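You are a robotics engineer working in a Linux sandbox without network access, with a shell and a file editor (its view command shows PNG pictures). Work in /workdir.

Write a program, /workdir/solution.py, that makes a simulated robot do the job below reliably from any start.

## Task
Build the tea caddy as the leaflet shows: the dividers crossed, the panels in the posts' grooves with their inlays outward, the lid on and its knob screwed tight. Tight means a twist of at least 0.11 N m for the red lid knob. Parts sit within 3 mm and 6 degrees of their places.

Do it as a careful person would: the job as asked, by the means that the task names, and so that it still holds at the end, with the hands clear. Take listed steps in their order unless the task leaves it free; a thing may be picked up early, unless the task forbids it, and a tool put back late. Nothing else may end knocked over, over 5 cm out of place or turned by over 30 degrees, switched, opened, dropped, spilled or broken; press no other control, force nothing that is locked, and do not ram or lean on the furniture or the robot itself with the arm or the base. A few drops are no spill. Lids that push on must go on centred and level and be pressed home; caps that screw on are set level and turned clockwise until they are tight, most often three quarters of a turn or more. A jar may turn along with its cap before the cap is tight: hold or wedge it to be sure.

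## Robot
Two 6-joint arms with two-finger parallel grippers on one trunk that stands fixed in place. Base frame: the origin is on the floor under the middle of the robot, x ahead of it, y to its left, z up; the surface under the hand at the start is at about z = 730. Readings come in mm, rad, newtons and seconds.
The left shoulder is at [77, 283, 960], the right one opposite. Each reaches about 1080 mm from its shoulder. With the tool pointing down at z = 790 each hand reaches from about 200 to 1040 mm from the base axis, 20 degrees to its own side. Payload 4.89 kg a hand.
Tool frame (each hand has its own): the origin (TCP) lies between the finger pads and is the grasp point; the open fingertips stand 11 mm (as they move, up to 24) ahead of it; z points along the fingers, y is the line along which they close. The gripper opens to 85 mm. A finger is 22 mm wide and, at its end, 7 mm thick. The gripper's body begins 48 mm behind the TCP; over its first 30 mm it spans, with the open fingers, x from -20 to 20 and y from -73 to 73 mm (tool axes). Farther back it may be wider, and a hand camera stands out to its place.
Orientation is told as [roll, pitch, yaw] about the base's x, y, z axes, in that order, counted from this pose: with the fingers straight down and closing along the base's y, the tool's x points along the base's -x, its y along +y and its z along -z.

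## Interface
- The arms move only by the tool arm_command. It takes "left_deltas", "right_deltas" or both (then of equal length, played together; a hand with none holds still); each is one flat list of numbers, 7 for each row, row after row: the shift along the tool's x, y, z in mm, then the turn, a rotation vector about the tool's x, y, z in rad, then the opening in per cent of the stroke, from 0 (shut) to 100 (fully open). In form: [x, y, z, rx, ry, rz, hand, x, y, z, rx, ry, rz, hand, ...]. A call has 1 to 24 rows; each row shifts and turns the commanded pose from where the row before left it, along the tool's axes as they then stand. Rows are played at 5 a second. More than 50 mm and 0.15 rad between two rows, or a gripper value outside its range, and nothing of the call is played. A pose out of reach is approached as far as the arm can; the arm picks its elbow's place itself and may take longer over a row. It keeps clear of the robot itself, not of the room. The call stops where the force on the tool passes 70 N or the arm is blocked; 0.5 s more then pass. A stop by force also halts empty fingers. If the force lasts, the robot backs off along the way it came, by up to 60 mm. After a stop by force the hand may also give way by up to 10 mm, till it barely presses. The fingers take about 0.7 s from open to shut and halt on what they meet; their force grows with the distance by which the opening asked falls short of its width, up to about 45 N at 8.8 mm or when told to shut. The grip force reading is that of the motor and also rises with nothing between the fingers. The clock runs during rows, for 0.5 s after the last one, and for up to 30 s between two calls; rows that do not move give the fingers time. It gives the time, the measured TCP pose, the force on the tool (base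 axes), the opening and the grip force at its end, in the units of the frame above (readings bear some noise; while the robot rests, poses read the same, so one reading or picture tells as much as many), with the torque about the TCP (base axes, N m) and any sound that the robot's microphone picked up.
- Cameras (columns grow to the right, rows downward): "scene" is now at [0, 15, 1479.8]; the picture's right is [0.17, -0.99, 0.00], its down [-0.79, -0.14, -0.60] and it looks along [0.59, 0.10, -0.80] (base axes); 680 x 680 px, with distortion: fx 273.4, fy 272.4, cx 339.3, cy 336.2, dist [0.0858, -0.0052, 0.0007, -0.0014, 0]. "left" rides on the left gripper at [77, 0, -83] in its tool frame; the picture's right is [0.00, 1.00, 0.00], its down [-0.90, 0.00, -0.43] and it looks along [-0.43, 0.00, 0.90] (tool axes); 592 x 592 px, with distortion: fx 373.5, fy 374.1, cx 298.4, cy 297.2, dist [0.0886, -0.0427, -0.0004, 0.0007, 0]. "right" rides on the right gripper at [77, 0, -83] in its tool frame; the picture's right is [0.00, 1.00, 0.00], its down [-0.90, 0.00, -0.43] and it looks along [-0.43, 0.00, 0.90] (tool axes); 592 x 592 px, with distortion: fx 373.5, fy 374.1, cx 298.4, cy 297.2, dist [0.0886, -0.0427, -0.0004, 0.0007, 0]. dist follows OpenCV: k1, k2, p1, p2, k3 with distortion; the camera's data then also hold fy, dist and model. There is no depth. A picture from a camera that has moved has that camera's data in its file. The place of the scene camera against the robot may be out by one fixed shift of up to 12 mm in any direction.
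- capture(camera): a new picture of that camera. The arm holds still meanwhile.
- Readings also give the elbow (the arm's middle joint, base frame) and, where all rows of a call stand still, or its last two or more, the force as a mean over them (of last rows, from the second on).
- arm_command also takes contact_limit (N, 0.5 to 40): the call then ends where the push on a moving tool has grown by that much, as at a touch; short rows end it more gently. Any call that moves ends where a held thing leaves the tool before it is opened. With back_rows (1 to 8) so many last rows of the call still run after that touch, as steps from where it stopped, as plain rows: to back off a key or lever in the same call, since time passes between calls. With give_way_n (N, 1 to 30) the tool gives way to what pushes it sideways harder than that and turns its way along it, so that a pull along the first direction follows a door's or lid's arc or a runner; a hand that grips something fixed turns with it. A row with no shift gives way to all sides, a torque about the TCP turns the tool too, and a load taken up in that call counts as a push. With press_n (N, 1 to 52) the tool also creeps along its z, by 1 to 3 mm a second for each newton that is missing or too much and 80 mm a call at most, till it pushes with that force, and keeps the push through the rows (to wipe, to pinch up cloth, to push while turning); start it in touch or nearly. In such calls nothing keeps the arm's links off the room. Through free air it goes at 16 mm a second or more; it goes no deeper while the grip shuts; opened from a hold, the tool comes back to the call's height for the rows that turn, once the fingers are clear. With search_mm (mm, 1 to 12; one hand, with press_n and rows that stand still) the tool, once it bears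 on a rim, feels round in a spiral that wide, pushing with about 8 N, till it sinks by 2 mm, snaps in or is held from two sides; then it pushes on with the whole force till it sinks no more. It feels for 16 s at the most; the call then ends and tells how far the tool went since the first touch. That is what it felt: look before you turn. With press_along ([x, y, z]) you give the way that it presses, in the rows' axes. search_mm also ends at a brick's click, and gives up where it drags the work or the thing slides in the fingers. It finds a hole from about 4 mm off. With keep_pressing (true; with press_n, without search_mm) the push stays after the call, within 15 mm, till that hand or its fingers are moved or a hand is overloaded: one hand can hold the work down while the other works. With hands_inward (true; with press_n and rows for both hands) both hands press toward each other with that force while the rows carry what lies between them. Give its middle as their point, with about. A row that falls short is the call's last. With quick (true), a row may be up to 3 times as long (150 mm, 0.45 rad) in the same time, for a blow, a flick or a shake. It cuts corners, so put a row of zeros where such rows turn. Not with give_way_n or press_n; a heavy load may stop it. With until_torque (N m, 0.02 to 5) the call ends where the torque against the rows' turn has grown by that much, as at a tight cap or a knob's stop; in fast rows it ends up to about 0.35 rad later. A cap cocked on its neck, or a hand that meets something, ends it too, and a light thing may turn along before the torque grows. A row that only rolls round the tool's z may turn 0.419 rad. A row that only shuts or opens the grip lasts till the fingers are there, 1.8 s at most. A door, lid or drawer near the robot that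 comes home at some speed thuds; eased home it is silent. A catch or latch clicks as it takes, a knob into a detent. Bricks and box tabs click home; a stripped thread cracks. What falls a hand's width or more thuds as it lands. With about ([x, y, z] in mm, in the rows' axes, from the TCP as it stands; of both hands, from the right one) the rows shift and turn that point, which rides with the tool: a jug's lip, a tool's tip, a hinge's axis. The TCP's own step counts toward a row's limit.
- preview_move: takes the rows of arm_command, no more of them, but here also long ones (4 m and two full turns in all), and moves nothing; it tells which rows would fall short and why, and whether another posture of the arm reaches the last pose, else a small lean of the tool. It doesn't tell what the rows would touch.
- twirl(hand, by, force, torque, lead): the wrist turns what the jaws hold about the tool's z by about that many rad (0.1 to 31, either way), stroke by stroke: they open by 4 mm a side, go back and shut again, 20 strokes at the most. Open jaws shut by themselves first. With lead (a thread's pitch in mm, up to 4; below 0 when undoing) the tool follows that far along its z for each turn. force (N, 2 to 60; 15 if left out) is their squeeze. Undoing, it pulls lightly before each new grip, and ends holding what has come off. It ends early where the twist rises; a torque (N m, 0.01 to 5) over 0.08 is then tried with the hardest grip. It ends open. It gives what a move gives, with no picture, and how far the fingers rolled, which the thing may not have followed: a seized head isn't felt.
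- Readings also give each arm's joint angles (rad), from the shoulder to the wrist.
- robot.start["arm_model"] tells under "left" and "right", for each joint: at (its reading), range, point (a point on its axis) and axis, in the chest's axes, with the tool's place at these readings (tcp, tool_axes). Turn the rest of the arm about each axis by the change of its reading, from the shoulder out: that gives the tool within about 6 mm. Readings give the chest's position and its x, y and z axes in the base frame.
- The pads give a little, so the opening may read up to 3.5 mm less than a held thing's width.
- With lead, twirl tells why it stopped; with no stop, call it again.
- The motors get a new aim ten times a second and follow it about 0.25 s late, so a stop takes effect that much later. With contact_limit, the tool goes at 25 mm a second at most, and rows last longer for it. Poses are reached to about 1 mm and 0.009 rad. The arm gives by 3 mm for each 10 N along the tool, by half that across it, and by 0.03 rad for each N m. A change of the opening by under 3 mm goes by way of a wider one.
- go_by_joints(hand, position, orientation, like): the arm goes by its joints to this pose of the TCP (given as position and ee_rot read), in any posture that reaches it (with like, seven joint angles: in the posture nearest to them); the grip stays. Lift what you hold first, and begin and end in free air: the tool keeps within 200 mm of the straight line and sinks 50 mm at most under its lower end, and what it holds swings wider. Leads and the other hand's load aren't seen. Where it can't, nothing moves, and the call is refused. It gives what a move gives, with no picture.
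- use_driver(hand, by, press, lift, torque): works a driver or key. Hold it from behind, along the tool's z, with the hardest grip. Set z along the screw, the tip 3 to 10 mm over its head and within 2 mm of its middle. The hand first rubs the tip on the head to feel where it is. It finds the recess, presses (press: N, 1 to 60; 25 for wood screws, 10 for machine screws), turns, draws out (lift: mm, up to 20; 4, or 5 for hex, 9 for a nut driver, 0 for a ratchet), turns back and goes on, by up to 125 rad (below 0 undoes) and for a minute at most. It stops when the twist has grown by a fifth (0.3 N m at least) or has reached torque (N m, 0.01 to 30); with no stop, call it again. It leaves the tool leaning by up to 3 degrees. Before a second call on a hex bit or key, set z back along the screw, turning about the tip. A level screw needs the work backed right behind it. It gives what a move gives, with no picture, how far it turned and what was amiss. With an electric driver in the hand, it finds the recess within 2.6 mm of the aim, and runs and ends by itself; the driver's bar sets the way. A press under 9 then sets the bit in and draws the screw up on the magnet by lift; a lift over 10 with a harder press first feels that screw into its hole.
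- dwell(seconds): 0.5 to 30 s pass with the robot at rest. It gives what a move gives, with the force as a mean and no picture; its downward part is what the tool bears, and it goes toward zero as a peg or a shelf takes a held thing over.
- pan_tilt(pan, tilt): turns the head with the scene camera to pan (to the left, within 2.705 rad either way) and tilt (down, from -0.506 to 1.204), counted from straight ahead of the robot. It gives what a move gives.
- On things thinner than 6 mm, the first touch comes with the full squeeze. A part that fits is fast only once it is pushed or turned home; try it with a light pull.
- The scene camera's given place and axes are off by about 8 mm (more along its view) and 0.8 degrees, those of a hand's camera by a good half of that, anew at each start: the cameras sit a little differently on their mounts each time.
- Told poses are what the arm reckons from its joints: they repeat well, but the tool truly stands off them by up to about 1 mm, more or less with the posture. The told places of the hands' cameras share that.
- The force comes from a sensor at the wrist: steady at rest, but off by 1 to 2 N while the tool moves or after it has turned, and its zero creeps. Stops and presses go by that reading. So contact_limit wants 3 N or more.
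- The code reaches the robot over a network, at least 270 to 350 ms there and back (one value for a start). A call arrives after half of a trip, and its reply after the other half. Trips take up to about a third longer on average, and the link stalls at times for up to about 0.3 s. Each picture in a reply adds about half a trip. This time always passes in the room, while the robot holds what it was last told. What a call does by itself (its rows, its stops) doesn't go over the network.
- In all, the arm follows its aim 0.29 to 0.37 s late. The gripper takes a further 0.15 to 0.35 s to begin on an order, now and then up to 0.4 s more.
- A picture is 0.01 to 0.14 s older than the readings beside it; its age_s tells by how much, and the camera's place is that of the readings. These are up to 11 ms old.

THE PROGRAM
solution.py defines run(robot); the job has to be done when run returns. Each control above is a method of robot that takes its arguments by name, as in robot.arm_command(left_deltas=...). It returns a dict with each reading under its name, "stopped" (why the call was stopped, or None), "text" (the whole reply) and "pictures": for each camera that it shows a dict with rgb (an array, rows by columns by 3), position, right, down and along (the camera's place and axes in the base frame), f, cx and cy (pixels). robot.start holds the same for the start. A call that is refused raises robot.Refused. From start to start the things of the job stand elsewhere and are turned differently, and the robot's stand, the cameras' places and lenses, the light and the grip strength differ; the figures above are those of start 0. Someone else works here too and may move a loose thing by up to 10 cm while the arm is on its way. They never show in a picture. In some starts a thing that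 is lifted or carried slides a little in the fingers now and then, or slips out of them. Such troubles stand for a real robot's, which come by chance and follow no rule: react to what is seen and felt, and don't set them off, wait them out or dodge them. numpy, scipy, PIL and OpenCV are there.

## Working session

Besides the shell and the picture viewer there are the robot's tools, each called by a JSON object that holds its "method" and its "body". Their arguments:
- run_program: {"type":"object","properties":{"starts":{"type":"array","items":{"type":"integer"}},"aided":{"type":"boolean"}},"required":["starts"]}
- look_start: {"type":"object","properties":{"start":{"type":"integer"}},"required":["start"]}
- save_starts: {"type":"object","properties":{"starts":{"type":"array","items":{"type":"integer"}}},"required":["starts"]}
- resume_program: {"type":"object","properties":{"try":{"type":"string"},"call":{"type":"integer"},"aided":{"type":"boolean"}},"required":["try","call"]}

Start 0 reads:
time: 0.0
left_position: [660.3, 359.1, 1015.2]
left_ee_rot: [0.0, 0.0, 0.002]
left_force: [0.0, 0.0, 0.0]
left_wrist_torque: [0.0, 0.0, 0.0]
left_finger_gap: 85.1
left_gripper_force: 0.0
left_joint angles: [-0.122, 0.269, 0.0, 1.593, 1.862, 1.571, -0.122]
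left_elbow: [173.2, 426.9, 1370.0]
right_position: [622.2, -149.2, 1052.3]
right_ee_rot: [0.0, 0.0, 0.002]
right_force: [0.0, 0.0, 0.0]
right_wrist_torque: [0.0, 0.0, 0.0]
right_finger_gap: 85.1
right_gripper_force: 0.1
right_joint angles: [0.232, 0.297, 0.0, 1.459, 1.754, 1.571, 0.232]
right_elbow: [179.1, -385.0, 1365.9]
chest position: [0.1, -0.1, 959.9]
chest axes: [[1.0, 0.0, 0.0], [0.0, 1.0, 0.0], [0.0, 0.0, 1.0]]
head pan, tilt: [0.173, 0.93]
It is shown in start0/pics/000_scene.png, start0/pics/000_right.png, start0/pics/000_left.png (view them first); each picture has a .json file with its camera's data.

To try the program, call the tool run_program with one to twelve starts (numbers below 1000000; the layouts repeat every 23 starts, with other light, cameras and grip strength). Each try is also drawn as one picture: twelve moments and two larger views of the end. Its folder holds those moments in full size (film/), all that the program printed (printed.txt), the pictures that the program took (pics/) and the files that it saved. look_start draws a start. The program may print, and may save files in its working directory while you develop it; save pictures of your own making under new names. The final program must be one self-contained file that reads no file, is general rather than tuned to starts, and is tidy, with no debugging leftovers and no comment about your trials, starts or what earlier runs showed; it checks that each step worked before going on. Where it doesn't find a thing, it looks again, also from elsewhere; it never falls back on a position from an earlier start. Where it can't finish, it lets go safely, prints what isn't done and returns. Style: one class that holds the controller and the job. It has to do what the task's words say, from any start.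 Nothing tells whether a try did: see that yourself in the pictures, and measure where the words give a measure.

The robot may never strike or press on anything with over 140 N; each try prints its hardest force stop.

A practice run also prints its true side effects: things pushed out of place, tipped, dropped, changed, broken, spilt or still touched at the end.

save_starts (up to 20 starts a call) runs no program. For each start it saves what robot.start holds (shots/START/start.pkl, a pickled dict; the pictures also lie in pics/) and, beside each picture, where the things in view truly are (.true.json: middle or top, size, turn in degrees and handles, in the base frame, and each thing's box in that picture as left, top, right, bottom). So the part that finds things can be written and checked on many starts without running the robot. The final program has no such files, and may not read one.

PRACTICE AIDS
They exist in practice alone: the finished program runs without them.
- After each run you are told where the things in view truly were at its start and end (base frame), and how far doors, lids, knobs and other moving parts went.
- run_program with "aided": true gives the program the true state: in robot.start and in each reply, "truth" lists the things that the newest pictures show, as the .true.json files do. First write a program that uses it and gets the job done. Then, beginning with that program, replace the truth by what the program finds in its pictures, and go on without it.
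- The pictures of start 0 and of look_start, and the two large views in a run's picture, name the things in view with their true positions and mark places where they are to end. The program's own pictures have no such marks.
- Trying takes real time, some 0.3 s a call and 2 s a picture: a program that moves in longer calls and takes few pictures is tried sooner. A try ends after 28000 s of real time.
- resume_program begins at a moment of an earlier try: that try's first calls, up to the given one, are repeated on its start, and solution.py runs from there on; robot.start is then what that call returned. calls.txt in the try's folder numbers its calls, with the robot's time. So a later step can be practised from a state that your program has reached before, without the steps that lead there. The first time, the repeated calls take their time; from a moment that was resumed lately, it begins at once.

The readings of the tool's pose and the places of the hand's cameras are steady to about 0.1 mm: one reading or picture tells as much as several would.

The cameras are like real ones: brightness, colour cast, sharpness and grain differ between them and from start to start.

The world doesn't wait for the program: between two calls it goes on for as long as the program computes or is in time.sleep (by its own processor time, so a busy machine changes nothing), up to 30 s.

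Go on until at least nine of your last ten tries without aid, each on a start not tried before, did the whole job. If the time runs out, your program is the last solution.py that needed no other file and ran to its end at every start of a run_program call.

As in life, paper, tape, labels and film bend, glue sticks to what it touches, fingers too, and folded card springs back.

```bash
cd /workdir; ls -laR . | head -50; cat start0/pics/*.json; nproc; free -g; python3 -c "import cv2, scipy, numpy; print(cv2.__version__, scipy.__version__, numpy.__version__)"; pip list 2>/dev/null
```

```text
.:
total 16
drwxr-xr-x  4 agent agent 4096 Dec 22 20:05 .
drwxr-xr-x 22 root  root  4096 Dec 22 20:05 ..
drwxr-xr-x  2 agent agent 4096 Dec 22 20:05 pics
drwxr-xr-x  3 agent agent 4096 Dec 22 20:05 start0

./pics:
total 8
drwxr-xr-x 2 agent agent 4096 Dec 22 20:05 .
drwxr-xr-x 4 agent agent 4096 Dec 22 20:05 ..

./start0:
total 12
drwxr-xr-x 3 agent agent 4096 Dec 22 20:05 .
drwxr-xr-x 4 agent agent 4096 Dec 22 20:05 ..
drwxr-xr-x 2 agent agent 4096 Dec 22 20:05 pics

./start0/pics:
total 1816
drwxr-xr-x 2 agent agent   4096 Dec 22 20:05 .
drwxr-xr-x 3 agent agent   4096 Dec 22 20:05 ..
-rw-r--r-- 1 agent agent    271 Jan  1  1970 000_left.json
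-rw-r--r-- 1 agent agent 549050 Jan  1  1970 000_left.png
-rw-r--r-- 1 agent agent    270 Jan  1  1970 000_right.json
-rw-r--r-- 1 agent agent 535400 Jan  1  1970 000_right.png
-rw-r--r-- 1 agent agent    272 Jan  1  1970 000_scene.json
-rw-r--r-- 1 agent agent 746138 Jan  1  1970 000_scene.png
{"position": [583.4, 358.5, 1098.6], "right": [-0.0012, 1.0, -0.0006], "down": [0.9027, 0.0013, 0.4302], "along": [0.4302, -0.0, -0.9027], "f": 373.5, "cx": 298.4, "cy": 297.2, "fy": 374.1, "dist": [0.0886, -0.0427, -0.0004, 0.0007, 0], "model": "radial", "age_s": 0.039}{"position": [545.2, -149.0, 1136.9], "right": [-0.0007, 1.0, -0.0007], "down": [0.9028, 0.0009, 0.43], "along": [0.43, -0.0004, -0.9028], "f": 373.5, "cx": 298.4, "cy": 297.2, "fy": 374.1, "dist": [0.0886, -0.0427, -0.0004, 0.0007, 0], "model": "radial", "age_s": 0.04}{"position": [0.0, 15.0, 1479.8], "right": [0.1719, -0.9851, 0.0], "down": [-0.7894, -0.1378, -0.5982], "along": [0.5893, 0.1029, -0.8013], "f": 273.4, "cx": 339.3, "cy": 336.2, "fy": 272.4, "dist": [0.0858, -0.0052, 0.0007, -0.0014, 0], "model": "radial", "age_s": 0.021}2
               total        used        free      shared  buff/cache   available
Mem:               3           0           3           0           0           3
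Swap:              0           0           0
4.12.0 1.16.1 2.3.5
```

View /workdir/start0/pics/000_scene.png

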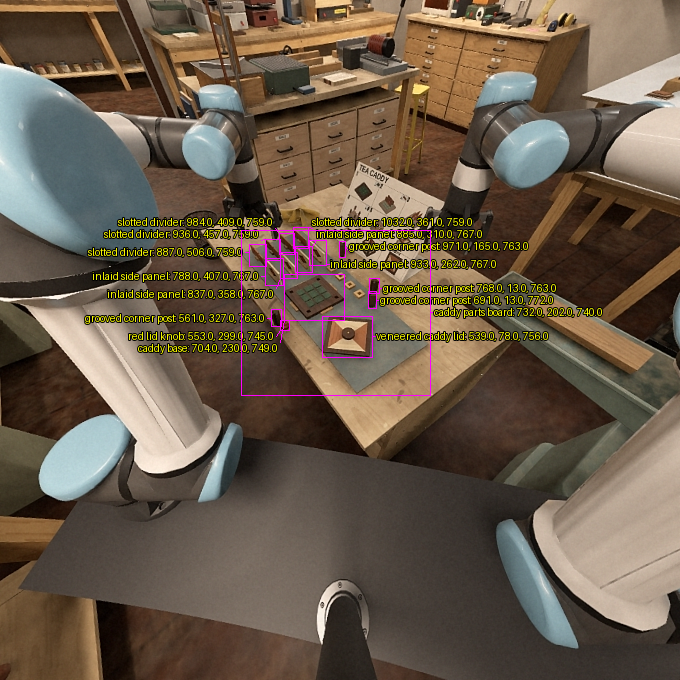

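View /workdir/start0/pics/000_right.png

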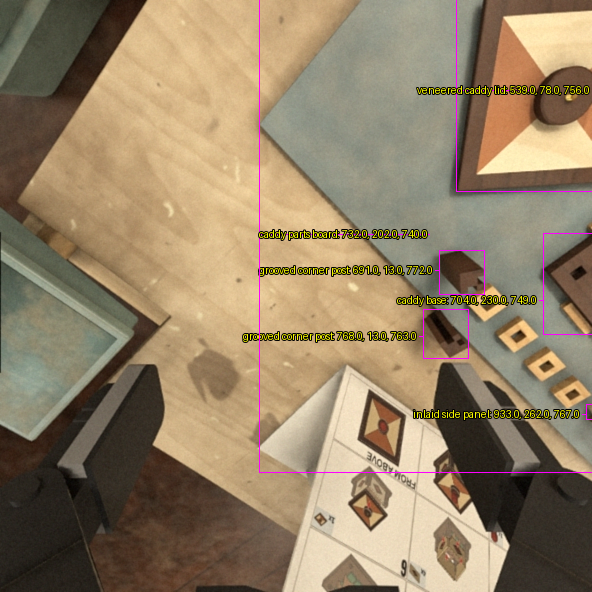

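View /workdir/start0/pics/000_left.png

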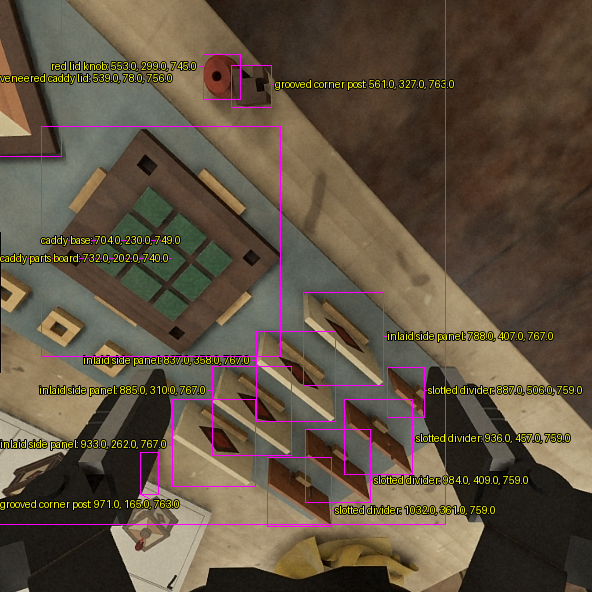

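{"method": "save_starts", "body": {"starts": [0,1,2,3,4,5,6,7,8,9,10,11]}}

```text
shots/0: start.pkl, pics/000_scene.true.json, pics/000_right.true.json, pics/000_left.true.json
shots/1: start.pkl, pics/000_scene.true.json, pics/000_right.true.json, pics/000_left.true.json
shots/2: start.pkl, pics/000_scene.true.json, pics/000_right.true.json, pics/000_left.true.json
shots/3: start.pkl, pics/000_scene.true.json, pics/000_right.true.json, pics/000_left.true.json
shots/4: start.pkl, pics/000_scene.true.json, pics/000_right.true.json, pics/000_left.true.json
shots/5: start.pkl, pics/000_scene.true.json, pics/000_right.true.json, pics/000_left.true.json
shots/6: start.pkl, pics/000_scene.true.json, pics/000_right.true.json, pics/000_left.true.json
shots/7: start.pkl, pics/000_scene.true.json, pics/000_right.true.json, pics/000_left.true.json
shots/8: start.pkl, pics/000_scene.true.json, pics/000_right.true.json, pics/000_left.true.json
shots/9: start.pkl, pics/000_scene.true.json, pics/000_right.true.json, pics/000_left.true.json
shots/10: start.pkl, pics/000_scene.true.json, pics/000_right.true.json, pics/000_left.true.json
shots/11: start.pkl, pics/000_scene.true.json, pics/000_right.true.json, pics/000_left.true.json
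```

{"method": "look_start", "body": {"start": 1}}

```text
time: 0.0
left_position: [612.2, 443.8, 1041.6]
left_ee_rot: [0.0, 0.002, 0.0]
left_force: [0.0, 0.0, 0.0]
left_wrist_torque: [0.0, 0.0, 0.0]
left_finger_gap: 85.0
left_gripper_force: 0.1
left_joint angles: [-0.288, 0.134, 0.0, 1.688, 1.82, 1.571, -0.288]
left_elbow: [117.1, 428.9, 1381.1]
right_position: [622.1, -200.2, 999.7]
right_ee_rot: [0.0, 0.0, 0.0]
right_force: [0.0, 0.0, 0.0]
right_wrist_torque: [0.0, 0.0, 0.0]
right_finger_gap: 85.0
right_gripper_force: 0.2
right_joint angles: [0.148, 0.281, 0.0, 1.62, 1.901, 1.571, 0.148]
right_elbow: [175.1, -395.9, 1367.9]
chest position: [-0.0, 0.1, 960.0]
chest axes: [[1.0, 0.0, 0.0], [0.0, 1.0, 0.0], [0.0, 0.0, 1.0]]
head pan, tilt: [0.024, 0.866]
pictures: runs/002_start1/pics/000_scene.png, runs/002_start1/pics/000_right.png, runs/002_start1/pics/000_left.png
```

```bash
cd /workdir; ls shots/0 shots/0/pics; cat shots/0/pics/000_scene.true.json; echo; python3 -c "
import pickle
s=pickle.load(open('shots/0/start.pkl','rb'))
for k,v in s.items():
    if k=='pictures':
        for c,p in v.items(): print(c,{a:(b if a!='rgb' else b.shape) for a,b in p.items()})
    else: print(k,v)
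"
```

```text
shots/0:
pics
start.pkl

shots/0/pics:
000_left.json
000_left.png
000_left.true.json
000_right.json
000_right.png
000_right.true.json
000_scene.json
000_scene.png
000_scene.true.json
{"time_s": 0.0, "things": [{"name": "grooved corner post", "centre": [768.0, 13.0, 763.0], "size": [22.0, 22.0, 66.0], "yaw": 128.0, "tilt": 0, "foot_top_z": [730.0, 796.0], "box": [369, 278, 379, 293]}, {"name": "inlaid side panel", "centre": [788.0, 407.0, 767.0], "size": [109.0, 7.0, 56.0], "yaw": -135.0, "tilt": 0, "foot_top_z": [739.0, 795.0], "box": [265, 258, 283, 285]}, {"name": "slotted divider", "centre": [887.0, 506.0, 759.0], "size": [111.0, 5.0, 40.0], "yaw": -135.0, "tilt": 0, "foot_top_z": [739.0, 779.0], "box": [249, 244, 266, 266]}, {"name": "grooved corner post", "centre": [691.0, 13.0, 772.0], "size": [22.0, 22.0, 66.0], "yaw": 13.0, "tilt": 0, "foot_top_z": [739.0, 805.0], "box": [368, 291, 376, 308]}, {"name": "inlaid side panel", "centre": [837.0, 358.0, 767.0], "size": [109.0, 7.0, 56.0], "yaw": -135.0, "tilt": 0, "foot_top_z": [739.0, 795.0], "box": [280, 252, 297, 278]}, {"name": "slotted divider", "centre": [936.0, 457.0, 759.0], "size": [111.0, 5.0, 40.0], "yaw": -135.0, "tilt": 0, "foot_top_z": [739.0, 779.0], "box": [265, 239, 280, 260]}, {"name": "grooved corner post", "centre": [561.0, 327.0, 763.0], "size": [22.0, 22.0, 66.0], "yaw": 95.0, "tilt": 0, "foot_top_z": [730.0, 796.0], "box": [271, 309, 281, 326]}, {"name": "inlaid side panel", "centre": [885.0, 310.0, 767.0], "size": [109.0, 7.0, 56.0], "yaw": -135.0, "tilt": 0, "foot_top_z": [739.0, 795.0], "box": [295, 246, 312, 272]}, {"name": "slotted divider", "centre": [984.0, 409.0, 759.0], "size": [111.0, 5.0, 40.0], "yaw": -135.0, "tilt": 180, "foot_top_z": [739.0, 779.0], "box": [279, 233,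 294, 254]}, {"name": "grooved corner post", "centre": [971.0, 165.0, 763.0], "size": [22.0, 22.0, 66.0], "yaw": -95.0, "tilt": 0, "foot_top_z": [730.0, 796.0], "box": [339, 241, 345, 257]}, {"name": "inlaid side panel", "centre": [933.0, 262.0, 767.0], "size": [109.0, 7.0, 56.0], "yaw": -135.0, "tilt": 0, "foot_top_z": [739.0, 795.0], "box": [309, 240, 326, 265]}, {"name": "slotted divider", "centre": [1032.0, 361.0, 759.0], "size": [111.0, 5.0, 40.0], "yaw": -135.0, "tilt": 180, "foot_top_z": [739.0, 779.0], "box": [293, 227, 308, 248]}, {"name": "veneered caddy lid", "centre": [539.0, 78.0, 756.0], "size": [150.0, 150.0, 35.0], "yaw": 2.0, "tilt": 0, "foot_top_z": [739.0, 774.0], "box": [322, 316, 372, 357]}, {"name": "red lid knob", "centre": [553.0, 299.0, 745.0], "size": [30.0, 30.0, 30.0], "yaw": 153.0, "tilt": 174, "foot_top_z": [728.0, 762.0], "box": [280, 320, 289, 330]}, {"name": "caddy base", "centre": [704.0, 230.0, 749.0], "size": [160.0, 160.0, 21.0], "yaw": -135.0, "tilt": 0, "foot_top_z": [739.0, 760.0], "box": [284, 274, 344, 320]}, {"name": "caddy parts board", "centre": [732.0, 202.0, 740.0], "size": [800.0, 300.0, 20.0], "yaw": -135.0, "tilt": 0, "foot_top_z": [730.0, 750.0], "box": [241, 230, 430, 395]}]}
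stopped None
text time: 0.0
left_position: [660.3, 359.1, 1015.2]
left_ee_rot: [0.0, 0.0, 0.002]
left_force: [0.0, 0.0, 0.0]
left_wrist_torque: [0.0, 0.0, 0.0]
left_finger_gap: 85.1
left_gripper_force: 0.0
left_joint angles: [-0.122, 0.269, 0.0, 1.593, 1.862, 1.571, -0.122]
left_elbow: [173.2, 426.9, 1370.0]
right_position: [622.2, -149.2, 1052.3]
right_ee_rot: [0.0, 0.0, 0.002]
right_force: [0.0, 0.0, 0.0]
right_wrist_torque: [0.0, 0.0, 0.0]
right_finger_gap: 85.1
right_gripper_force: 0.1
right_joint angles: [0.232, 0.297, 0.0, 1.459, 1.754, 1.571, 0.232]
right_elbow: [179.1, -385.0, 1365.9]
chest position: [0.1, -0.1, 959.9]
chest axes: [[1.0, 0.0, 0.0], [0.0, 1.0, 0.0], [0.0, 0.0, 1.0]]
head pan, tilt: [0.173, 0.93]
time 0.0
left_position [660.3, 359.1, 1015.2]
left_ee_rot [0.0, 0.0, 0.002]
left_force [0.0, 0.0, 0.0]
left_wrist_torque [0.0, 0.0, 0.0]
left_finger_gap 85.1
left_gripper_force 0.0
left_joint angles [-0.122, 0.269, 0.0, 1.593, 1.862, 1.571, -0.122]
left_elbow [173.2, 426.9, 1370.0]
right_position [622.2, -149.2, 1052.3]
right_ee_rot [0.0, 0.0, 0.002]
right_force [0.0, 0.0, 0.0]
right_wrist_torque [0.0, 0.0, 0.0]
right_finger_gap 85.1
right_gripper_force 0.1
right_joint angles [0.232, 0.297, 0.0, 1.459, 1.754, 1.571, 0.232]
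right_elbow [179.1, -385.0, 1365.9]
chest position [0.1, -0.1, 959.9]
chest axes [[1.0, 0.0, 0.0], [0.0, 1.0, 0.0], [0.0, 0.0, 1.0]]
head pan, tilt [0.173, 0.93]
scene {'position': array([   0. ,   15. , 1479.8]), 'right': array([ 0.1719, -0.9851,  0.    ]), 'down': array([-0.7894, -0.1378, -0.5982]), 'along': array([ 0.5893,  0.1029, -0.8013]), 'f': 273.4, 'cx': 339.3, 'cy': 336.2, 'fy': 272.4, 'dist': array([ 0.0858, -0.0052,  0.0007, -0.0014,  0.    ]), 'model': 'radial', 'age_s': 0.021, 'rgb': (680, 680, 3)}
right {'position': array([ 545.2, -149. , 1136.9]), 'right': array([-7.e-04,  1.e+00, -7.e-04]), 'down': array([9.028e-01, 9.000e-04, 4.300e-01]), 'along': array([ 4.300e-01, -4.000e-04, -9.028e-01]), 'f': 373.5, 'cx': 298.4, 'cy': 297.2, 'fy': 374.1, 'dist': array([ 0.0886, -0.0427, -0.0004,  0.0007,  0.    ]), 'model': 'radial', 'age_s': 0.04, 'rgb': (592, 592, 3)}
left {'position': array([ 583.4,  358.5, 1098.6]), 'right': array([-1.2e-03,  1.0e+00, -6.0e-04]), 'down': array([0.9027, 0.0013, 0.4302]), 'along': array([ 0.4302, -0.    , -0.9027]), 'f': 373.5, 'cx': 298.4, 'cy': 297.2, 'fy': 374.1, 'dist': array([ 0.0886, -0.0427, -0.0004,  0.0007,  0.    ]), 'model': 'radial', 'age_s': 0.039, 'rgb': (592, 592, 3)}
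arm_model {'left': {'at': [-0.12305, 0.26826, 0.0, 1.59366, 1.86157, 1.5708, -0.12182], 'range': [[-2.96706, 2.96706], [-1.65806, 1.95477], [0.0, 0.0], [0.03491, 2.86234], [-1.15192, 4.76475], [-2.96706, 2.96706], [-3.05433, 3.05433]], 'point': [[60.0, 420.0, 0.0], [76.9, 283.0, 0.0], [76.9, 283.0, 0.0], [172.6, 426.9, 409.8], [545.3, 472.9, 297.3], [560.9, 346.9, 297.3], [660.1, 359.2, 197.3]], 'axis': [[0.0, 0.0, -1.0], [-0.1227, 0.9924, 0.0], [0.0, 0.0, 0.0], [-0.1227, 0.9924, 0.0], [0.1227, -0.9924, 0.0], [0.9924, 0.1227, -0.0003], [0.0003, 0.0, 1.0]], 'slides': [False, False, False, False, False, False, False], 'tcp': [660.1, 359.2, 55.2], 'tool_axes': [[-1.0, -0.0013, 0.0003], [-0.0013, 1.0, 0.0], [-0.0003, 0.0, -1.0]]}, 'right': {'at': [0.23248, 0.29671, 0.0, 1.4584, 1.75423, 1.57115, 0.23126], 'range': [[-2.96706, 2.96706], [-1.65806, 1.95477], [0.0, 0.0], [0.03491, 2.86234], [-1.15192, 4.76475], [-2.96706, 2.96706], [-3.05433, 3.05433]], 'point': [[60.0, -420.0, 0.0], [28.2, -285.7, 0.0], [28.2, -285.7, 0.0], [179.3, -384.6, 406.4], [554.3, -295.8, 334.5], [525.1, -172.2, 334.5], [622.3, -149.2, 234.4]], 'axis': [[0.0, 0.0, 1.0], [-0.2304, 0.9731, 0.0], [0.0, 0.0, 0.0], [-0.2304, 0.9731, 0.0], [0.2304, -0.9731, 0.0], [-0.9731, -0.2304, 0.0009], [-0.0008, -0.0006, -1.0]], 'slides': [False, False, False, False, False, False, False], 'tcp': [622.2, -149.3, 92.4], 'tool_axes': [[-1.0, -0.0012, 0.0008], [-0.0012, 1.0, -0.0006], [-0.0008, -0.0006, -1.0]]}}
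```

View /workdir/runs/002_start1/pics/000_scene.png

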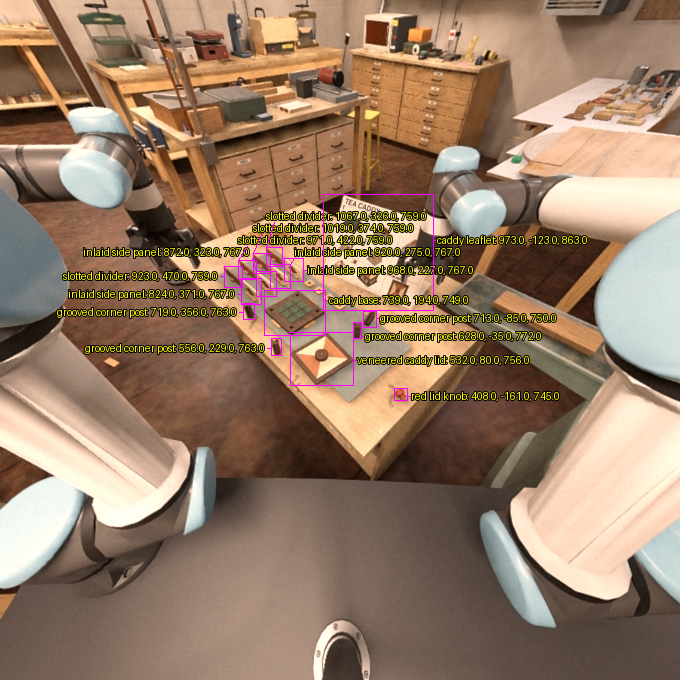

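{"method": "save_starts", "body": {"starts": [12,13,14,15,16,17,18,19,20,21,22,23,24,25]}}

```text
shots/12: start.pkl, pics/000_scene.true.json, pics/000_right.true.json, pics/000_left.true.json
shots/13: start.pkl, pics/000_scene.true.json, pics/000_right.true.json, pics/000_left.true.json
shots/14: start.pkl, pics/000_scene.true.json, pics/000_right.true.json, pics/000_left.true.json
shots/15: start.pkl, pics/000_scene.true.json, pics/000_right.true.json, pics/000_left.true.json
shots/16: start.pkl, pics/000_scene.true.json, pics/000_right.true.json, pics/000_left.true.json
shots/17: start.pkl, pics/000_scene.true.json, pics/000_right.true.json, pics/000_left.true.json
shots/18: start.pkl, pics/000_scene.true.json, pics/000_right.true.json, pics/000_left.true.json
shots/19: start.pkl, pics/000_scene.true.json, pics/000_right.true.json, pics/000_left.true.json
shots/20: start.pkl, pics/000_scene.true.json, pics/000_right.true.json, pics/000_left.true.json
shots/21: start.pkl, pics/000_scene.true.json, pics/000_right.true.json, pics/000_left.true.json
shots/22: start.pkl, pics/000_scene.true.json, pics/000_right.true.json, pics/000_left.true.json
shots/23: start.pkl, pics/000_scene.true.json, pics/000_right.true.json, pics/000_left.true.json
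shots/24: start.pkl, pics/000_scene.true.json, pics/000_right.true.json, pics/000_left.true.json
shots/25: start.pkl, pics/000_scene.true.json, pics/000_right.true.json, pics/000_left.true.json
```

```bash
cd /workdir; cat > tab.py <<'E'
import json,glob,sys
for s in range(26):
    T={}
    for c in ['scene','left','right']:
        for t in json.load(open(f'shots/{s}/pics/000_{c}.true.json'))['things']:
            T[(t['name'],tuple(t['centre']))]=t
    print('start',s)
    for n in sorted(set(k[0] for k in T)):
        L=[t for k,t in T.items() if k[0]==n]
        print('   ',n[:14].ljust(14),' | '.join('%d,%d,%d y%d t%d'%(*t['centre'],t['yaw'],t['tilt']) for t in L), L[0]['size'] if s==0 or 'leaf' in n else '')
E
python3 tab.py
```

```text
start 0
    caddy base     704,230,749 y-135 t0 [160.0, 160.0, 21.0]
    caddy parts bo 732,202,740 y-135 t0 [800.0, 300.0, 20.0]
    grooved corner 768,13,763 y128 t0 | 691,13,772 y13 t0 | 561,327,763 y95 t0 | 971,165,763 y-95 t0 [22.0, 22.0, 66.0]
    inlaid side pa 788,407,767 y-135 t0 | 837,358,767 y-135 t0 | 885,310,767 y-135 t0 | 933,262,767 y-135 t0 [109.0, 7.0, 56.0]
    red lid knob   553,299,745 y153 t174 [30.0, 30.0, 30.0]
    slotted divide 887,506,759 y-135 t0 | 936,457,759 y-135 t0 | 984,409,759 y-135 t180 | 1032,361,759 y-135 t180 [111.0, 5.0, 40.0]
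    veneered caddy 539,78,756 y2 t0 [150.0, 150.0, 35.0]
start 1
    caddy base     739,194,749 y-135 t0 
    caddy leaflet  973,-123,863 y-124 t0 [420.0, 193.0, 265.0]
    grooved corner 628,-35,772 y-1 t0 | 719,356,763 y-164 t0 | 556,229,763 y-72 t0 | 713,-85,750 y-118 t90 
    inlaid side pa 824,371,767 y-135 t0 | 872,323,767 y-135 t0 | 920,275,767 y-135 t0 | 968,227,767 y-135 t0 
    red lid knob   408,-161,745 y99 t74 
    slotted divide 923,470,759 y-135 t0 | 971,422,759 y-135 t0 | 1019,374,759 y-135 t180 | 1067,326,759 y-135 t180 
    veneered caddy 532,80,756 y-141 t0 
start 2
    caddy base     739,194,749 y-135 t0 
    caddy parts bo 767,166,740 y-135 t0 
    grooved corner 752,-146,741 y-11 t90 | 747,389,763 y173 t0 | 482,161,741 y34 t90 | 811,-64,763 y-152 t0 
    inlaid side pa 824,371,767 y-135 t0 | 872,323,767 y-135 t0 | 920,275,767 y-135 t0 | 968,227,767 y-135 t0 
    red lid knob   465,-81,754 y-62 t0 
    slotted divide 923,470,759 y-135 t0 | 971,422,759 y-135 t0 | 1019,374,759 y-135 t180 | 1067,326,759 y-135 t180 
    veneered caddy 651,23,756 y50 t0 
start 3
    caddy base     704,230,749 y-135 t0 
    caddy parts bo 732,202,740 y-135 t0 
    grooved corner 588,153,772 y-138 t0 | 661,385,763 y-76 t0 | 876,138,772 y-65 t0 | 993,235,763 y-13 t0 
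    inlaid side pa 788,407,767 y-135 t0 | 837,359,767 y-135 t0 | 885,310,767 y-135 t0 | 933,262,767 y-135 t0 
    red lid knob   352,-110,745 y-44 t90 
    slotted divide 887,506,759 y-135 t0 | 936,457,759 y-135 t0 | 984,409,759 y-135 t180 | 1032,361,759 y-135 t180 
    veneered caddy 651,-2,756 y132 t0 
start 4
    caddy base     739,194,749 y-135 t0 
    caddy leaflet  964,-117,863 y-131 t0 [420.0, 193.0, 265.0]
    grooved corner 858,64,772 y-118 t0 | 632,304,763 y-64 t0 | 522,-58,772 y-74 t0 | 467,-25,772 y35 t0 
    inlaid side pa 824,371,767 y-135 t0 | 872,323,767 y-135 t0 | 920,275,767 y-135 t0 | 968,227,767 y-135 t0 
    red lid knob   437,-106,745 y-164 t0 
    slotted divide 923,470,759 y-135 t0 | 971,422,759 y-135 t0 | 1019,374,759 y-135 t180 | 1067,326,759 y-135 t180 
    veneered caddy 694,-92,756 y48 t0 
start 5
    caddy base     739,194,749 y-135 t0 
    caddy leaflet  980,-125,863 y-139 t0 [420.0, 193.0, 265.0]
    grooved corner 631,255,763 y167 t0 | 567,156,772 y35 t0 | 576,244,763 y88 t0 | 490,64,772 y122 t0 
    inlaid side pa 824,371,767 y-135 t0 | 872,323,767 y-135 t0 | 920,275,767 y-135 t0 | 968,227,767 y-135 t0 
    red lid knob   474,9,754 y-88 t0 
    slotted divide 923,470,759 y-135 t0 | 971,422,759 y-135 t0 | 1019,374,759 y-135 t180 | 1067,326,759 y-135 t180 
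    veneered caddy 619,-103,756 y9 t0 
start 6
    caddy base     704,230,749 y-135 t0 
    caddy parts bo 732,202,740 y-135 t0 
    grooved corner 823,387,772 y131 t0 | 564,173,772 y32 t0 | 867,65,763 y156 t0 | 790,162,772 y34 t0 
    inlaid side pa 788,407,767 y-135 t0 | 837,358,767 y-135 t0 | 885,310,767 y-135 t0 | 933,262,767 y-135 t0 
    red lid knob   424,-50,754 y140 t0 
    slotted divide 887,506,759 y-135 t0 | 936,457,759 y-135 t0 | 984,409,759 y-135 t180 | 1032,361,759 y-135 t180 
    veneered caddy 641,-2,756 y151 t0 
start 7
    caddy base     710,-335,749 y-180 t0 
    caddy leaflet  662,-722,863 y180 t0 [420.0, 193.0, 265.0]
    grooved corner 930,-575,763 y127 t0 | 799,-207,763 y-49 t0 | 556,-462,772 y-84 t0 | 645,-202,763 y163 t0 
    inlaid side pa 895,-270,767 y-180 t0 | 895,-338,767 y-180 t0 | 895,-406,767 y-180 t0 | 895,-474,767 y-180 t0 
    red lid knob   435,-464,754 y-6 t0 
    slotted divide 1035,-270,759 y-180 t0 | 1035,-338,759 y-180 t0 | 1035,-406,759 y-180 t180 | 1035,-474,759 y-180 t180 
    veneered caddy 329,-302,756 y110 t0 
start 8
    caddy base     704,230,749 y-135 t0 
    caddy parts bo 732,202,740 y-135 t0 
    grooved corner 605,330,763 y172 t0 | 600,-48,772 y16 t0 | 690,90,750 y-20 t90 | 524,182,772 y102 t0 
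    inlaid side pa 788,407,767 y-135 t0 | 837,358,767 y-135 t0 | 885,310,767 y-135 t0 | 933,262,767 y-135 t0 
    red lid knob   776,-21,745 y-34 t0 
    slotted divide 887,506,759 y-135 t0 | 936,457,759 y-135 t0 | 984,409,759 y-135 t180 | 1032,361,759 y-135 t180 
    veneered caddy 573,71,756 y-135 t0 
start 9
    caddy base     739,194,749 y-135 t0 
    caddy parts bo 767,166,740 y-135 t0 
    grooved corner 760,-78,763 y-18 t0 | 899,58,763 y-172 t0 | 713,363,763 y-29 t0 | 611,219,772 y136 t0 
    inlaid side pa 824,371,767 y-135 t0 | 872,323,767 y-135 t0 | 920,275,767 y-135 t0 | 968,227,767 y-135 t0 
    red lid knob   480,-13,754 y-129 t0 
    slotted divide 923,470,759 y-135 t0 | 971,422,759 y-135 t0 | 1019,374,759 y-135 t180 | 1067,326,759 y-135 t180 
    veneered caddy 585,64,756 y-21 t0 
start 10
    caddy base     739,194,749 y-135 t0 
    caddy parts bo 767,166,740 y-135 t0 
    grooved corner 544,227,741 y-119 t90 | 786,-24,772 y-6 t0 | 867,273,772 y-132 t0 | 896,59,763 y-156 t0 
    inlaid side pa 824,371,767 y-135 t0 | 872,323,767 y-135 t0 | 920,275,767 y-135 t0 | 968,227,767 y-135 t0 
    red lid knob   494,-72,754 y-94 t0 
    slotted divide 923,470,759 y-135 t0 | 971,422,759 y-135 t0 | 1019,374,759 y-135 t180 | 1067,326,759 y-135 t180 
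    veneered caddy 631,2,756 y59 t0 
start 11
    caddy base     710,-335,749 y-180 t0 
    caddy leaflet  603,-721,863 y-172 t0 [420.0, 193.0, 265.0]
    grooved corner 497,-493,772 y-11 t0 | 518,-390,772 y94 t0 | 571,-562,763 y-104 t0 | 856,-370,772 y-84 t0 
    inlaid side pa 895,-270,767 y-180 t0 | 895,-338,767 y-180 t0 | 895,-406,767 y-180 t0 | 895,-474,767 y-180 t0 
    red lid knob   459,-422,754 y81 t0 
    slotted divide 1035,-270,759 y-180 t0 | 1035,-338,759 y-180 t0 | 1035,-406,759 y-180 t180 | 1035,-474,759 y-180 t180 
    veneered caddy 488,-266,756 y91 t0 
start 12
    caddy base     739,194,749 y-135 t0 
    caddy parts bo 767,166,740 y-135 t0 
    grooved corner 573,219,763 y40 t0 | 879,45,763 y-119 t0 | 707,372,763 y37 t0 | 578,154,772 y-25 t0 
    inlaid side pa 824,371,767 y-135 t0 | 872,323,767 y-135 t0 | 920,275,767 y-135 t0 | 968,227,767 y-135 t0 
    red lid knob   421,4,754 y-119 t0 
    slotted divide 923,470,759 y-135 t0 | 971,422,759 y-135 t0 | 1019,374,759 y-135 t180 | 1067,326,759 y-135 t180 
    veneered caddy 669,-58,756 y31 t0 
start 13
    caddy base     739,194,749 y-135 t0 
    caddy parts bo 767,166,740 y-135 t0 
    grooved corner 798,484,741 y-116 t90 | 575,203,763 y37 t0 | 927,48,741 y73 t90 | 847,-34,763 y-62 t0 
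    inlaid side pa 824,371,767 y-135 t0 | 872,323,767 y-135 t0 | 920,275,767 y-135 t0 | 968,227,767 y-135 t0 
    red lid knob   555,36,754 y107 t0 
    slotted divide 923,470,759 y-135 t0 | 971,422,759 y-135 t0 | 1019,374,759 y-135 t180 | 1067,326,759 y-135 t180 
    veneered caddy 621,-66,756 y135 t0 
start 14
    caddy base     760,-335,749 y-180 t0 
    caddy leaflet  706,-715,863 y-175 t0 [420.0, 193.0, 265.0]
    grooved corner 837,-207,763 y-29 t0 | 614,-250,772 y-114 t0 | 636,-411,772 y-165 t0 | 462,-267,772 y-154 t0 
    inlaid side pa 945,-270,767 y-180 t0 | 945,-338,767 y-180 t0 | 945,-406,767 y-180 t0 | 945,-474,767 y-180 t0 
    red lid knob   578,-199,745 y88 t0 
    slotted divide 1085,-270,759 y-180 t0 | 1085,-338,759 y-180 t0 | 1085,-406,759 y-180 t180 | 1085,-474,759 y-180 t180 
    veneered caddy 522,-474,756 y10 t0 
start 15
    caddy base     704,230,749 y-135 t0 
    caddy parts bo 732,202,740 y-135 t0 
    grooved corner 1026,217,763 y-6 t0 | 628,25,772 y-89 t0 | 539,113,772 y-105 t0 | 610,-40,772 y-138 t0 
    inlaid side pa 788,407,767 y-135 t0 | 837,358,767 y-135 t0 | 885,310,767 y-135 t0 | 933,262,767 y-135 t0 
    red lid knob   452,164,745 y-156 t0 
    slotted divide 887,506,759 y-135 t0 | 936,457,759 y-135 t0 | 984,409,759 y-135 t180 | 1032,361,759 y-135 t180 
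    veneered caddy 451,-69,756 y-85 t0 
start 16
    caddy base     710,-285,749 y-180 t0 
    caddy leaflet  619,-685,863 y-165 t0 [420.0, 193.0, 265.0]
    grooved corner 632,-507,763 y-111 t0 | 801,-164,763 y62 t0 | 892,-468,772 y-13 t0 | 363,-216,772 y-133 t0 
    inlaid side pa 895,-220,767 y-180 t0 | 895,-288,767 y-180 t0 | 895,-356,767 y-180 t0 | 895,-424,767 y-180 t0 
    red lid knob   509,-145,745 y91 t0 
    slotted divide 1035,-220,759 y-180 t0 | 1035,-288,759 y-180 t0 | 1035,-356,759 y-180 t180 | 1035,-424,759 y-180 t180 
    veneered caddy 410,-372,756 y-63 t0 
start 17
    caddy base     739,194,749 y-135 t0 
    caddy parts bo 767,166,740 y-135 t0 
    grooved corner 711,-7,772 y-80 t0 | 797,-42,763 y87 t0 | 634,-74,772 y102 t0 | 718,-62,772 y86 t0 
    inlaid side pa 824,371,767 y-135 t0 | 872,323,767 y-135 t0 | 920,275,767 y-135 t0 | 968,227,767 y-135 t0 
    red lid knob   462,-31,754 y-92 t0 
    slotted divide 923,470,759 y-135 t0 | 971,422,759 y-135 t0 | 1019,374,759 y-135 t180 | 1067,326,759 y-135 t180 
    veneered caddy 552,88,756 y72 t0 
start 18
    caddy base     739,194,749 y-135 t0 
    caddy parts bo 767,166,740 y-135 t0 
    grooved corner 754,-31,772 y108 t0 | 629,311,763 y110 t0 | 754,57,772 y60 t0 | 833,-8,763 y-42 t0 
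    inlaid side pa 824,371,767 y-135 t0 | 872,323,767 y-135 t0 | 920,275,767 y-135 t0 | 968,227,767 y-135 t0 
    red lid knob   364,-32,745 y81 t0 
    slotted divide 923,470,759 y-135 t0 | 971,422,759 y-135 t0 | 1019,374,759 y-135 t180 | 1067,326,759 y-135 t180 
    veneered caddy 529,61,756 y-107 t0 
start 19
    caddy base     739,194,749 y-135 t0 
    caddy leaflet  941,-124,863 y-134 t0 [420.0, 193.0, 265.0]
    grooved corner 771,420,763 y144 t0 | 752,-57,772 y-110 t0 | 831,-49,763 y37 t0 | 733,14,772 y-20 t0 
    inlaid side pa 824,371,767 y-135 t0 | 872,323,767 y-135 t0 | 920,275,767 y-135 t0 | 968,227,767 y-135 t0 
    red lid knob   420,16,754 y97 t0 
    slotted divide 923,470,759 y-135 t0 | 971,422,759 y-135 t0 | 1019,374,759 y-135 t180 | 1067,326,759 y-135 t180 
    veneered caddy 575,80,756 y81 t0 
start 20
    caddy base     739,194,749 y-135 t0 
    grooved corner 817,-60,741 y116 t90 | 594,180,772 y120 t0 | 605,250,763 y-173 t0 | 706,-53,772 y20 t0 
    inlaid side pa 824,371,767 y-135 t0 | 872,323,767 y-135 t0 | 920,275,767 y-135 t0 | 968,227,767 y-135 t0 
    red lid knob   450,-122,745 y-23 t0 
    slotted divide 923,470,759 y-135 t0 | 971,422,759 y-135 t0 | 1019,374,759 y-135 t180 | 1067,326,759 y-135 t180 
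    veneered caddy 539,75,756 y52 t0 
start 21
    caddy base     704,230,749 y-135 t0 
    caddy leaflet  909,-78,863 y-150 t0 [420.0, 193.0, 265.0]
    grooved corner 1080,262,741 y58 t90 | 553,312,741 y-122 t90 | 622,378,763 y48 t0 | 526,-78,772 y-112 t0 
    inlaid side pa 788,407,767 y-135 t0 | 837,358,767 y-135 t0 | 885,310,767 y-135 t0 | 933,262,767 y-135 t0 
    red lid knob   410,132,745 y-87 t0 
    slotted divide 887,506,759 y-135 t0 | 936,457,759 y-135 t0 | 984,409,759 y-135 t180 | 1032,361,759 y-135 t180 
    veneered caddy 576,83,756 y113 t0 
start 22
    caddy base     739,194,749 y-135 t0 
    caddy parts bo 767,166,740 y-135 t0 
    grooved corner 695,358,763 y19 t0 | 856,157,772 y-56 t0 | 795,-29,763 y44 t0 | 550,44,772 y41 t0 
    inlaid side pa 824,371,767 y-135 t0 | 872,323,767 y-135 t0 | 920,275,767 y-135 t0 | 968,227,767 y-135 t0 
    red lid knob   614,57,754 y-79 t0 
    slotted divide 923,470,759 y-135 t0 | 971,422,759 y-135 t0 | 1019,374,759 y-135 t180 | 1067,326,759 y-135 t180 
    veneered caddy 685,-78,756 y-146 t0 
start 23
    caddy base     704,230,749 y-135 t0 
    caddy parts bo 732,202,740 y-135 t0 
    grooved corner 768,13,763 y128 t0 | 691,13,772 y13 t0 | 561,327,763 y95 t0 | 971,165,763 y-95 t0 
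    inlaid side pa 788,407,767 y-135 t0 | 837,358,767 y-135 t0 | 885,310,767 y-135 t0 | 933,262,767 y-135 t0 
    red lid knob   553,299,745 y153 t174 
    slotted divide 887,506,759 y-135 t0 | 936,457,759 y-135 t0 | 984,409,759 y-135 t180 | 1032,361,759 y-135 t180 
    veneered caddy 539,78,756 y2 t0 
start 24
    caddy base     739,194,749 y-135 t0 
    caddy parts bo 767,166,740 y-135 t0 
    grooved corner 628,-35,772 y-1 t0 | 719,356,763 y-164 t0 | 556,229,763 y-72 t0 | 713,-85,750 y-118 t90 
    inlaid side pa 824,371,767 y-135 t0 | 872,323,767 y-135 t0 | 920,275,767 y-135 t0 | 968,227,767 y-135 t0 
    red lid knob   408,-161,745 y99 t74 
    slotted divide 923,470,759 y-135 t0 | 971,422,759 y-135 t0 | 1019,374,759 y-135 t180 | 1067,326,759 y-135 t180 
    veneered caddy 532,80,756 y-141 t0 
start 25
    caddy base     739,194,749 y-135 t0 
    caddy parts bo 767,166,740 y-135 t0 
    grooved corner 752,-146,741 y-11 t90 | 747,389,763 y173 t0 | 482,161,741 y34 t90 | 811,-64,763 y-152 t0 
    inlaid side pa 824,371,767 y-135 t0 | 872,323,767 y-135 t0 | 920,275,767 y-135 t0 | 968,227,767 y-135 t0 
    red lid knob   465,-81,754 y-62 t0 
    slotted divide 923,470,759 y-135 t0 | 971,422,759 y-135 t0 | 1019,374,759 y-135 t180 | 1067,326,759 y-135 t180 
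    veneered caddy 651,23,756 y50 t0 
```

```bash
cd /workdir; cat > solution.py <<'E'
import numpy as np, pickle
from scipy.spatial.transform import Rotation as Rot
from PIL import Image
R0=np.diag([-1.,1,-1])
def Rof(r): return Rot.from_euler('xyz',r).as_matrix()@R0
class C:
    def __init__(s,robot):
        s.r=robot; s.last=robot.start; s.n=0
    def pose(s,h): return np.array(s.last[h+'_position'],float),Rof(s.last[h+'_ee_rot'])
    def move(s,h,p,R,g=100):
        p0,Ra=s.pose(h)
        rv=Rot.from_matrix(Ra.T@R).as_rotvec()
        n=int(max(1,np.ceil(np.linalg.norm(p-p0)/45),np.ceil(np.linalg.norm(rv)/0.14)))
        rows=[];Rc=Ra
        for i in range(n):
            rows.append(list(Rc.T@(p-p0)/n)+list(rv/n)+[g]); Rc=Rc@Rot.from_rotvec(rv/n).as_matrix()
        for i in range(0,n,24):
            s.last=s.r.arm_command(**{h+'_deltas':[float(x) for r in rows[i:i+24] for x in r]})
        print(h,'to',np.round(p),'got',s.last[h+'_position'],s.last['stopped'],list(s.last.get('pictures',{})))
    def look(s,h,target,dist,yaw,elev,name):
        # camera along direction
        a=np.array([np.cos(yaw)*np.cos(elev),np.sin(yaw)*np.cos(elev),-np.sin(elev)])
        pitch=-(np.pi/2-elev-np.arcsin(.43))
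        R=Rot.from_euler('xyz',[0,pitch,yaw]).as_matrix()@R0
        p=np.array(target)-a*dist-R@np.array([77,0,-83])
        s.move(h,p,R)
        c=s.r.capture(camera=h)
        pic=c['pictures'][h]
        Image.fromarray(pic['rgb'][::-1,::-1]).save(name+'.png')
        pickle.dump(pic,open(name+'.pkl','wb'))
        return c
def run(robot):
    c=C(robot)
    print(robot.start.keys())
    r=c.look('right',[964,-117,880],420,np.radians(-41),np.radians(40),'leaf0')
    print(r['text']); print(r.get('truth'))
    n=np.array([np.cos(np.radians(-41)),np.sin(np.radians(-41)),0]);t=np.array([-n[1],n[0],0])
    for i,(a,b) in enumerate([(110,60),(0,60),(-110,60),(-110,-40),(0,-40),(110,-40)]):
        c.look('right',np.array([964,-117,863])+t*a+n*b*.6+np.array([0,0,b*.8]),215,np.radians(-41),np.radians(45),'leaf%d'%(i+1))
    c.move('right',np.array([600,-250,1000.]),R0)
    c.look('left',[739,194,750],260,np.radians(45),np.radians(88),'base0')
    c.look('left',[739,194,750],230,np.radians(45),np.radians(60),'base1')
    c.look('left',[848,347,770],230,np.radians(-45),np.radians(55),'pan0')
    c.look('left',[945,446,770],230,np.radians(-45),np.radians(55),'div0')
    c.look('left',[995,398,770],260,np.radians(0),np.radians(65),'div1')
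    c.look('left',[632,304,770],200,np.radians(0),np.radians(65),'post0')
    c.look('left',[632,304,770],200,np.radians(90),np.radians(55),'post1')
    c.look('left',[632,304,770],200,np.radians(-90),np.radians(55),'post2')
    c.look('right',[694,-92,760],230,np.radians(0),np.radians(65),'lid0')
    c.move('right',np.array([500,-100,900.]),R0)
    c.look('right',[437,-106,745],180,np.radians(0),np.radians(60),'knob0')
E
```

```text
(no output)
```

{"method": "run_program", "body": {"starts": [4], "aided": true}}

```text
start 4: the program ran to its end; ended at 52 s after 36 calls; force stops 0; side effects: none; picture: runs/004_start4/film.png
truly, at the start (base frame, mm): grooved corner post middle [858.0, 64.0, 772.0], turned -118.0 degrees; inlaid side panel middle [824.0, 371.0, 767.0], turned -135.0 degrees; slotted divider middle [923.0, 470.0, 759.0], turned -135.0 degrees; grooved corner post middle [632.0, 304.0, 763.0], turned -64.0 degrees; inlaid side panel middle [872.0, 323.0, 767.0], turned -135.0 degrees; slotted divider middle [971.0, 422.0, 759.0], turned -135.0 degrees; grooved corner post middle [522.0, -58.0, 772.0], turned -74.0 degrees; inlaid side panel middle [920.0, 275.0, 767.0], turned -135.0 degrees; slotted divider middle [1019.0, 374.0, 759.0], turned -135.0 degrees; grooved corner post middle [467.0, -25.0, 772.0], turned 35.0 degrees; inlaid side panel middle [968.0, 227.0, 767.0], turned -135.0 degrees; slotted divider middle [1067.0, 326.0, 759.0], turned -135.0 degrees; veneered caddy lid middle [694.0, -92.0, 756.0], turned 48.0 degrees; red lid knob middle [437.0, -106.0, 745.0], turned -164.0 degrees; caddy base middle [739.0, 194.0, 749.0], turned -135.0 degrees; caddy leaflet middle [964.0, -117.0, 863.0], turned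 -131.0 degrees
truly, at the end (base frame, mm): grooved corner post middle [858.0, 64.0, 772.0], turned -118.0 degrees; grooved corner post middle [632.0, 304.0, 763.0], turned -64.0 degrees; inlaid side panel middle [872.0, 323.0, 767.0], turned -135.0 degrees; grooved corner post middle [522.0, -58.0, 772.0], turned -74.0 degrees; inlaid side panel middle [920.0, 275.0, 767.0], turned -135.0 degrees; slotted divider middle [1019.0, 374.0, 759.0], turned -135.0 degrees; grooved corner post middle [467.0, -25.0, 772.0], turned 35.0 degrees; inlaid side panel middle [968.0, 227.0, 767.0], turned -135.0 degrees; slotted divider middle [1067.0, 326.0, 759.0], turned -135.0 degrees; veneered caddy lid middle [694.0, -92.0, 756.0], turned 48.0 degrees; red lid knob middle [437.0, -106.0, 745.0], turned -164.0 degrees; caddy base middle [739.0, 194.0, 749.0], turned -135.0 degrees; caddy parts board middle [767.0, 166.0, 740.0], turned -135.0 degrees
2.0, 22.0, 66.0], 'yaw': -74.0, 'tilt': 0, 'foot_top_z': [739.0, 805.0]}, {'name': 'inlaid side panel', 'centre': [920.0, 275.0, 767.0], 'size': [109.0, 7.0, 56.0], 'yaw': -135.0, 'tilt': 0, 'foot_top_z': [739.0, 795.0]}, {'name': 'slotted divider', 'centre': [1019.0, 374.0, 759.0], 'size': [111.0, 5.0, 40.0], 'yaw': -135.0, 'tilt': 180, 'foot_top_z': [739.0, 779.0]}, {'name': 'grooved corner post', 'centre': [467.0, -25.0, 772.0], 'size': [22.0, 22.0, 66.0], 'yaw': 35.0, 'tilt': 0, 'foot_top_z': [739.0, 805.0]}, {'name': 'inlaid side panel', 'centre': [968.0, 227.0, 767.0], 'size': [109.0, 7.0, 56.0], 'yaw': -135.0, 'tilt': 0, 'foot_top_z': [739.0, 795.0]}, {'name': 'slotted divider', 'centre': [1067.0, 326.0, 759.0], 'size': [111.0, 5.0, 40.0], 'yaw': -135.0, 'tilt': 180, 'foot_top_z': [739.0, 779.0]}, {'name': 'veneered caddy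 lid', 'centre': [694.0, -92.0, 756.0], 'size': [150.0, 150.0, 35.0], 'yaw': 48.0, 'tilt': 0, 'foot_top_z': [739.0, 774.0]}, {'name': 'red lid knob', 'centre': [437.0, -106.0, 745.0], 'size': [30.0, 30.0, 30.0], 'yaw': -164.0, 'tilt': 0, 'foot_top_z': [730.0, 760.0]}, {'name': 'caddy base', 'centre': [739.0, 194.0, 749.0], 'size': [160.0, 160.0, 21.0], 'yaw': -135.0, 'tilt': 0, 'foot_top_z': [739.0, 760.0]}, {'name': 'caddy leaflet', 'centre': [964.0, -117.0, 863.0], 'size': [420.0, 193.0, 265.0], 'yaw': -131.0, 'tilt': 0, 'foot_top_z': [730.0, 995.0]}]
right to [1024.  -24. 1011.] got [821.7, 20.0, 1096.3] None []
right to [ 952. -107. 1011.] got [872.1, -31.8, 1061.5] None []
right to [ 880. -190. 1011.] got [879.3, -189.2, 1010.6] None []
right to [ 835. -150.  931.] got [835.2, -150.0, 930.2] None []
right to [907. -67. 931.] got [907.2, -68.1, 929.9] None []
right to [979.  16. 931.] got [921.8, -50.2, 930.3] None []
right to [ 600. -250. 1000.] got [601.3, -249.9, 999.8] None []
left to [759. 214. 903.] got [759.2, 213.6, 902.3] None []
left to [717. 172. 873.] got [716.3, 172.6, 873.0] None []
left to [818. 377. 889.] got [818.4, 376.3, 889.7] None []
left to [915. 476. 889.] got [915.2, 475.8, 890.2] None []
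left to [961. 398. 922.] got [960.5, 398.0, 920.3] None []
left to [624. 304. 868.] got [624.4, 303.4, 869.6] None []
left to [632. 279. 865.] got [632.5, 278.5, 864.5] None []
left to [632. 329. 865.] got [632.4, 305.0, 865.0] None []
right to [673. -92. 885.] got [673.4, -92.3, 884.6] None []
right to [ 500. -100.  900.] got [498.7, -100.2, 899.6] None []
right to [ 430. -106.  824.] got [431.1, -106.5, 824.9] None []
```

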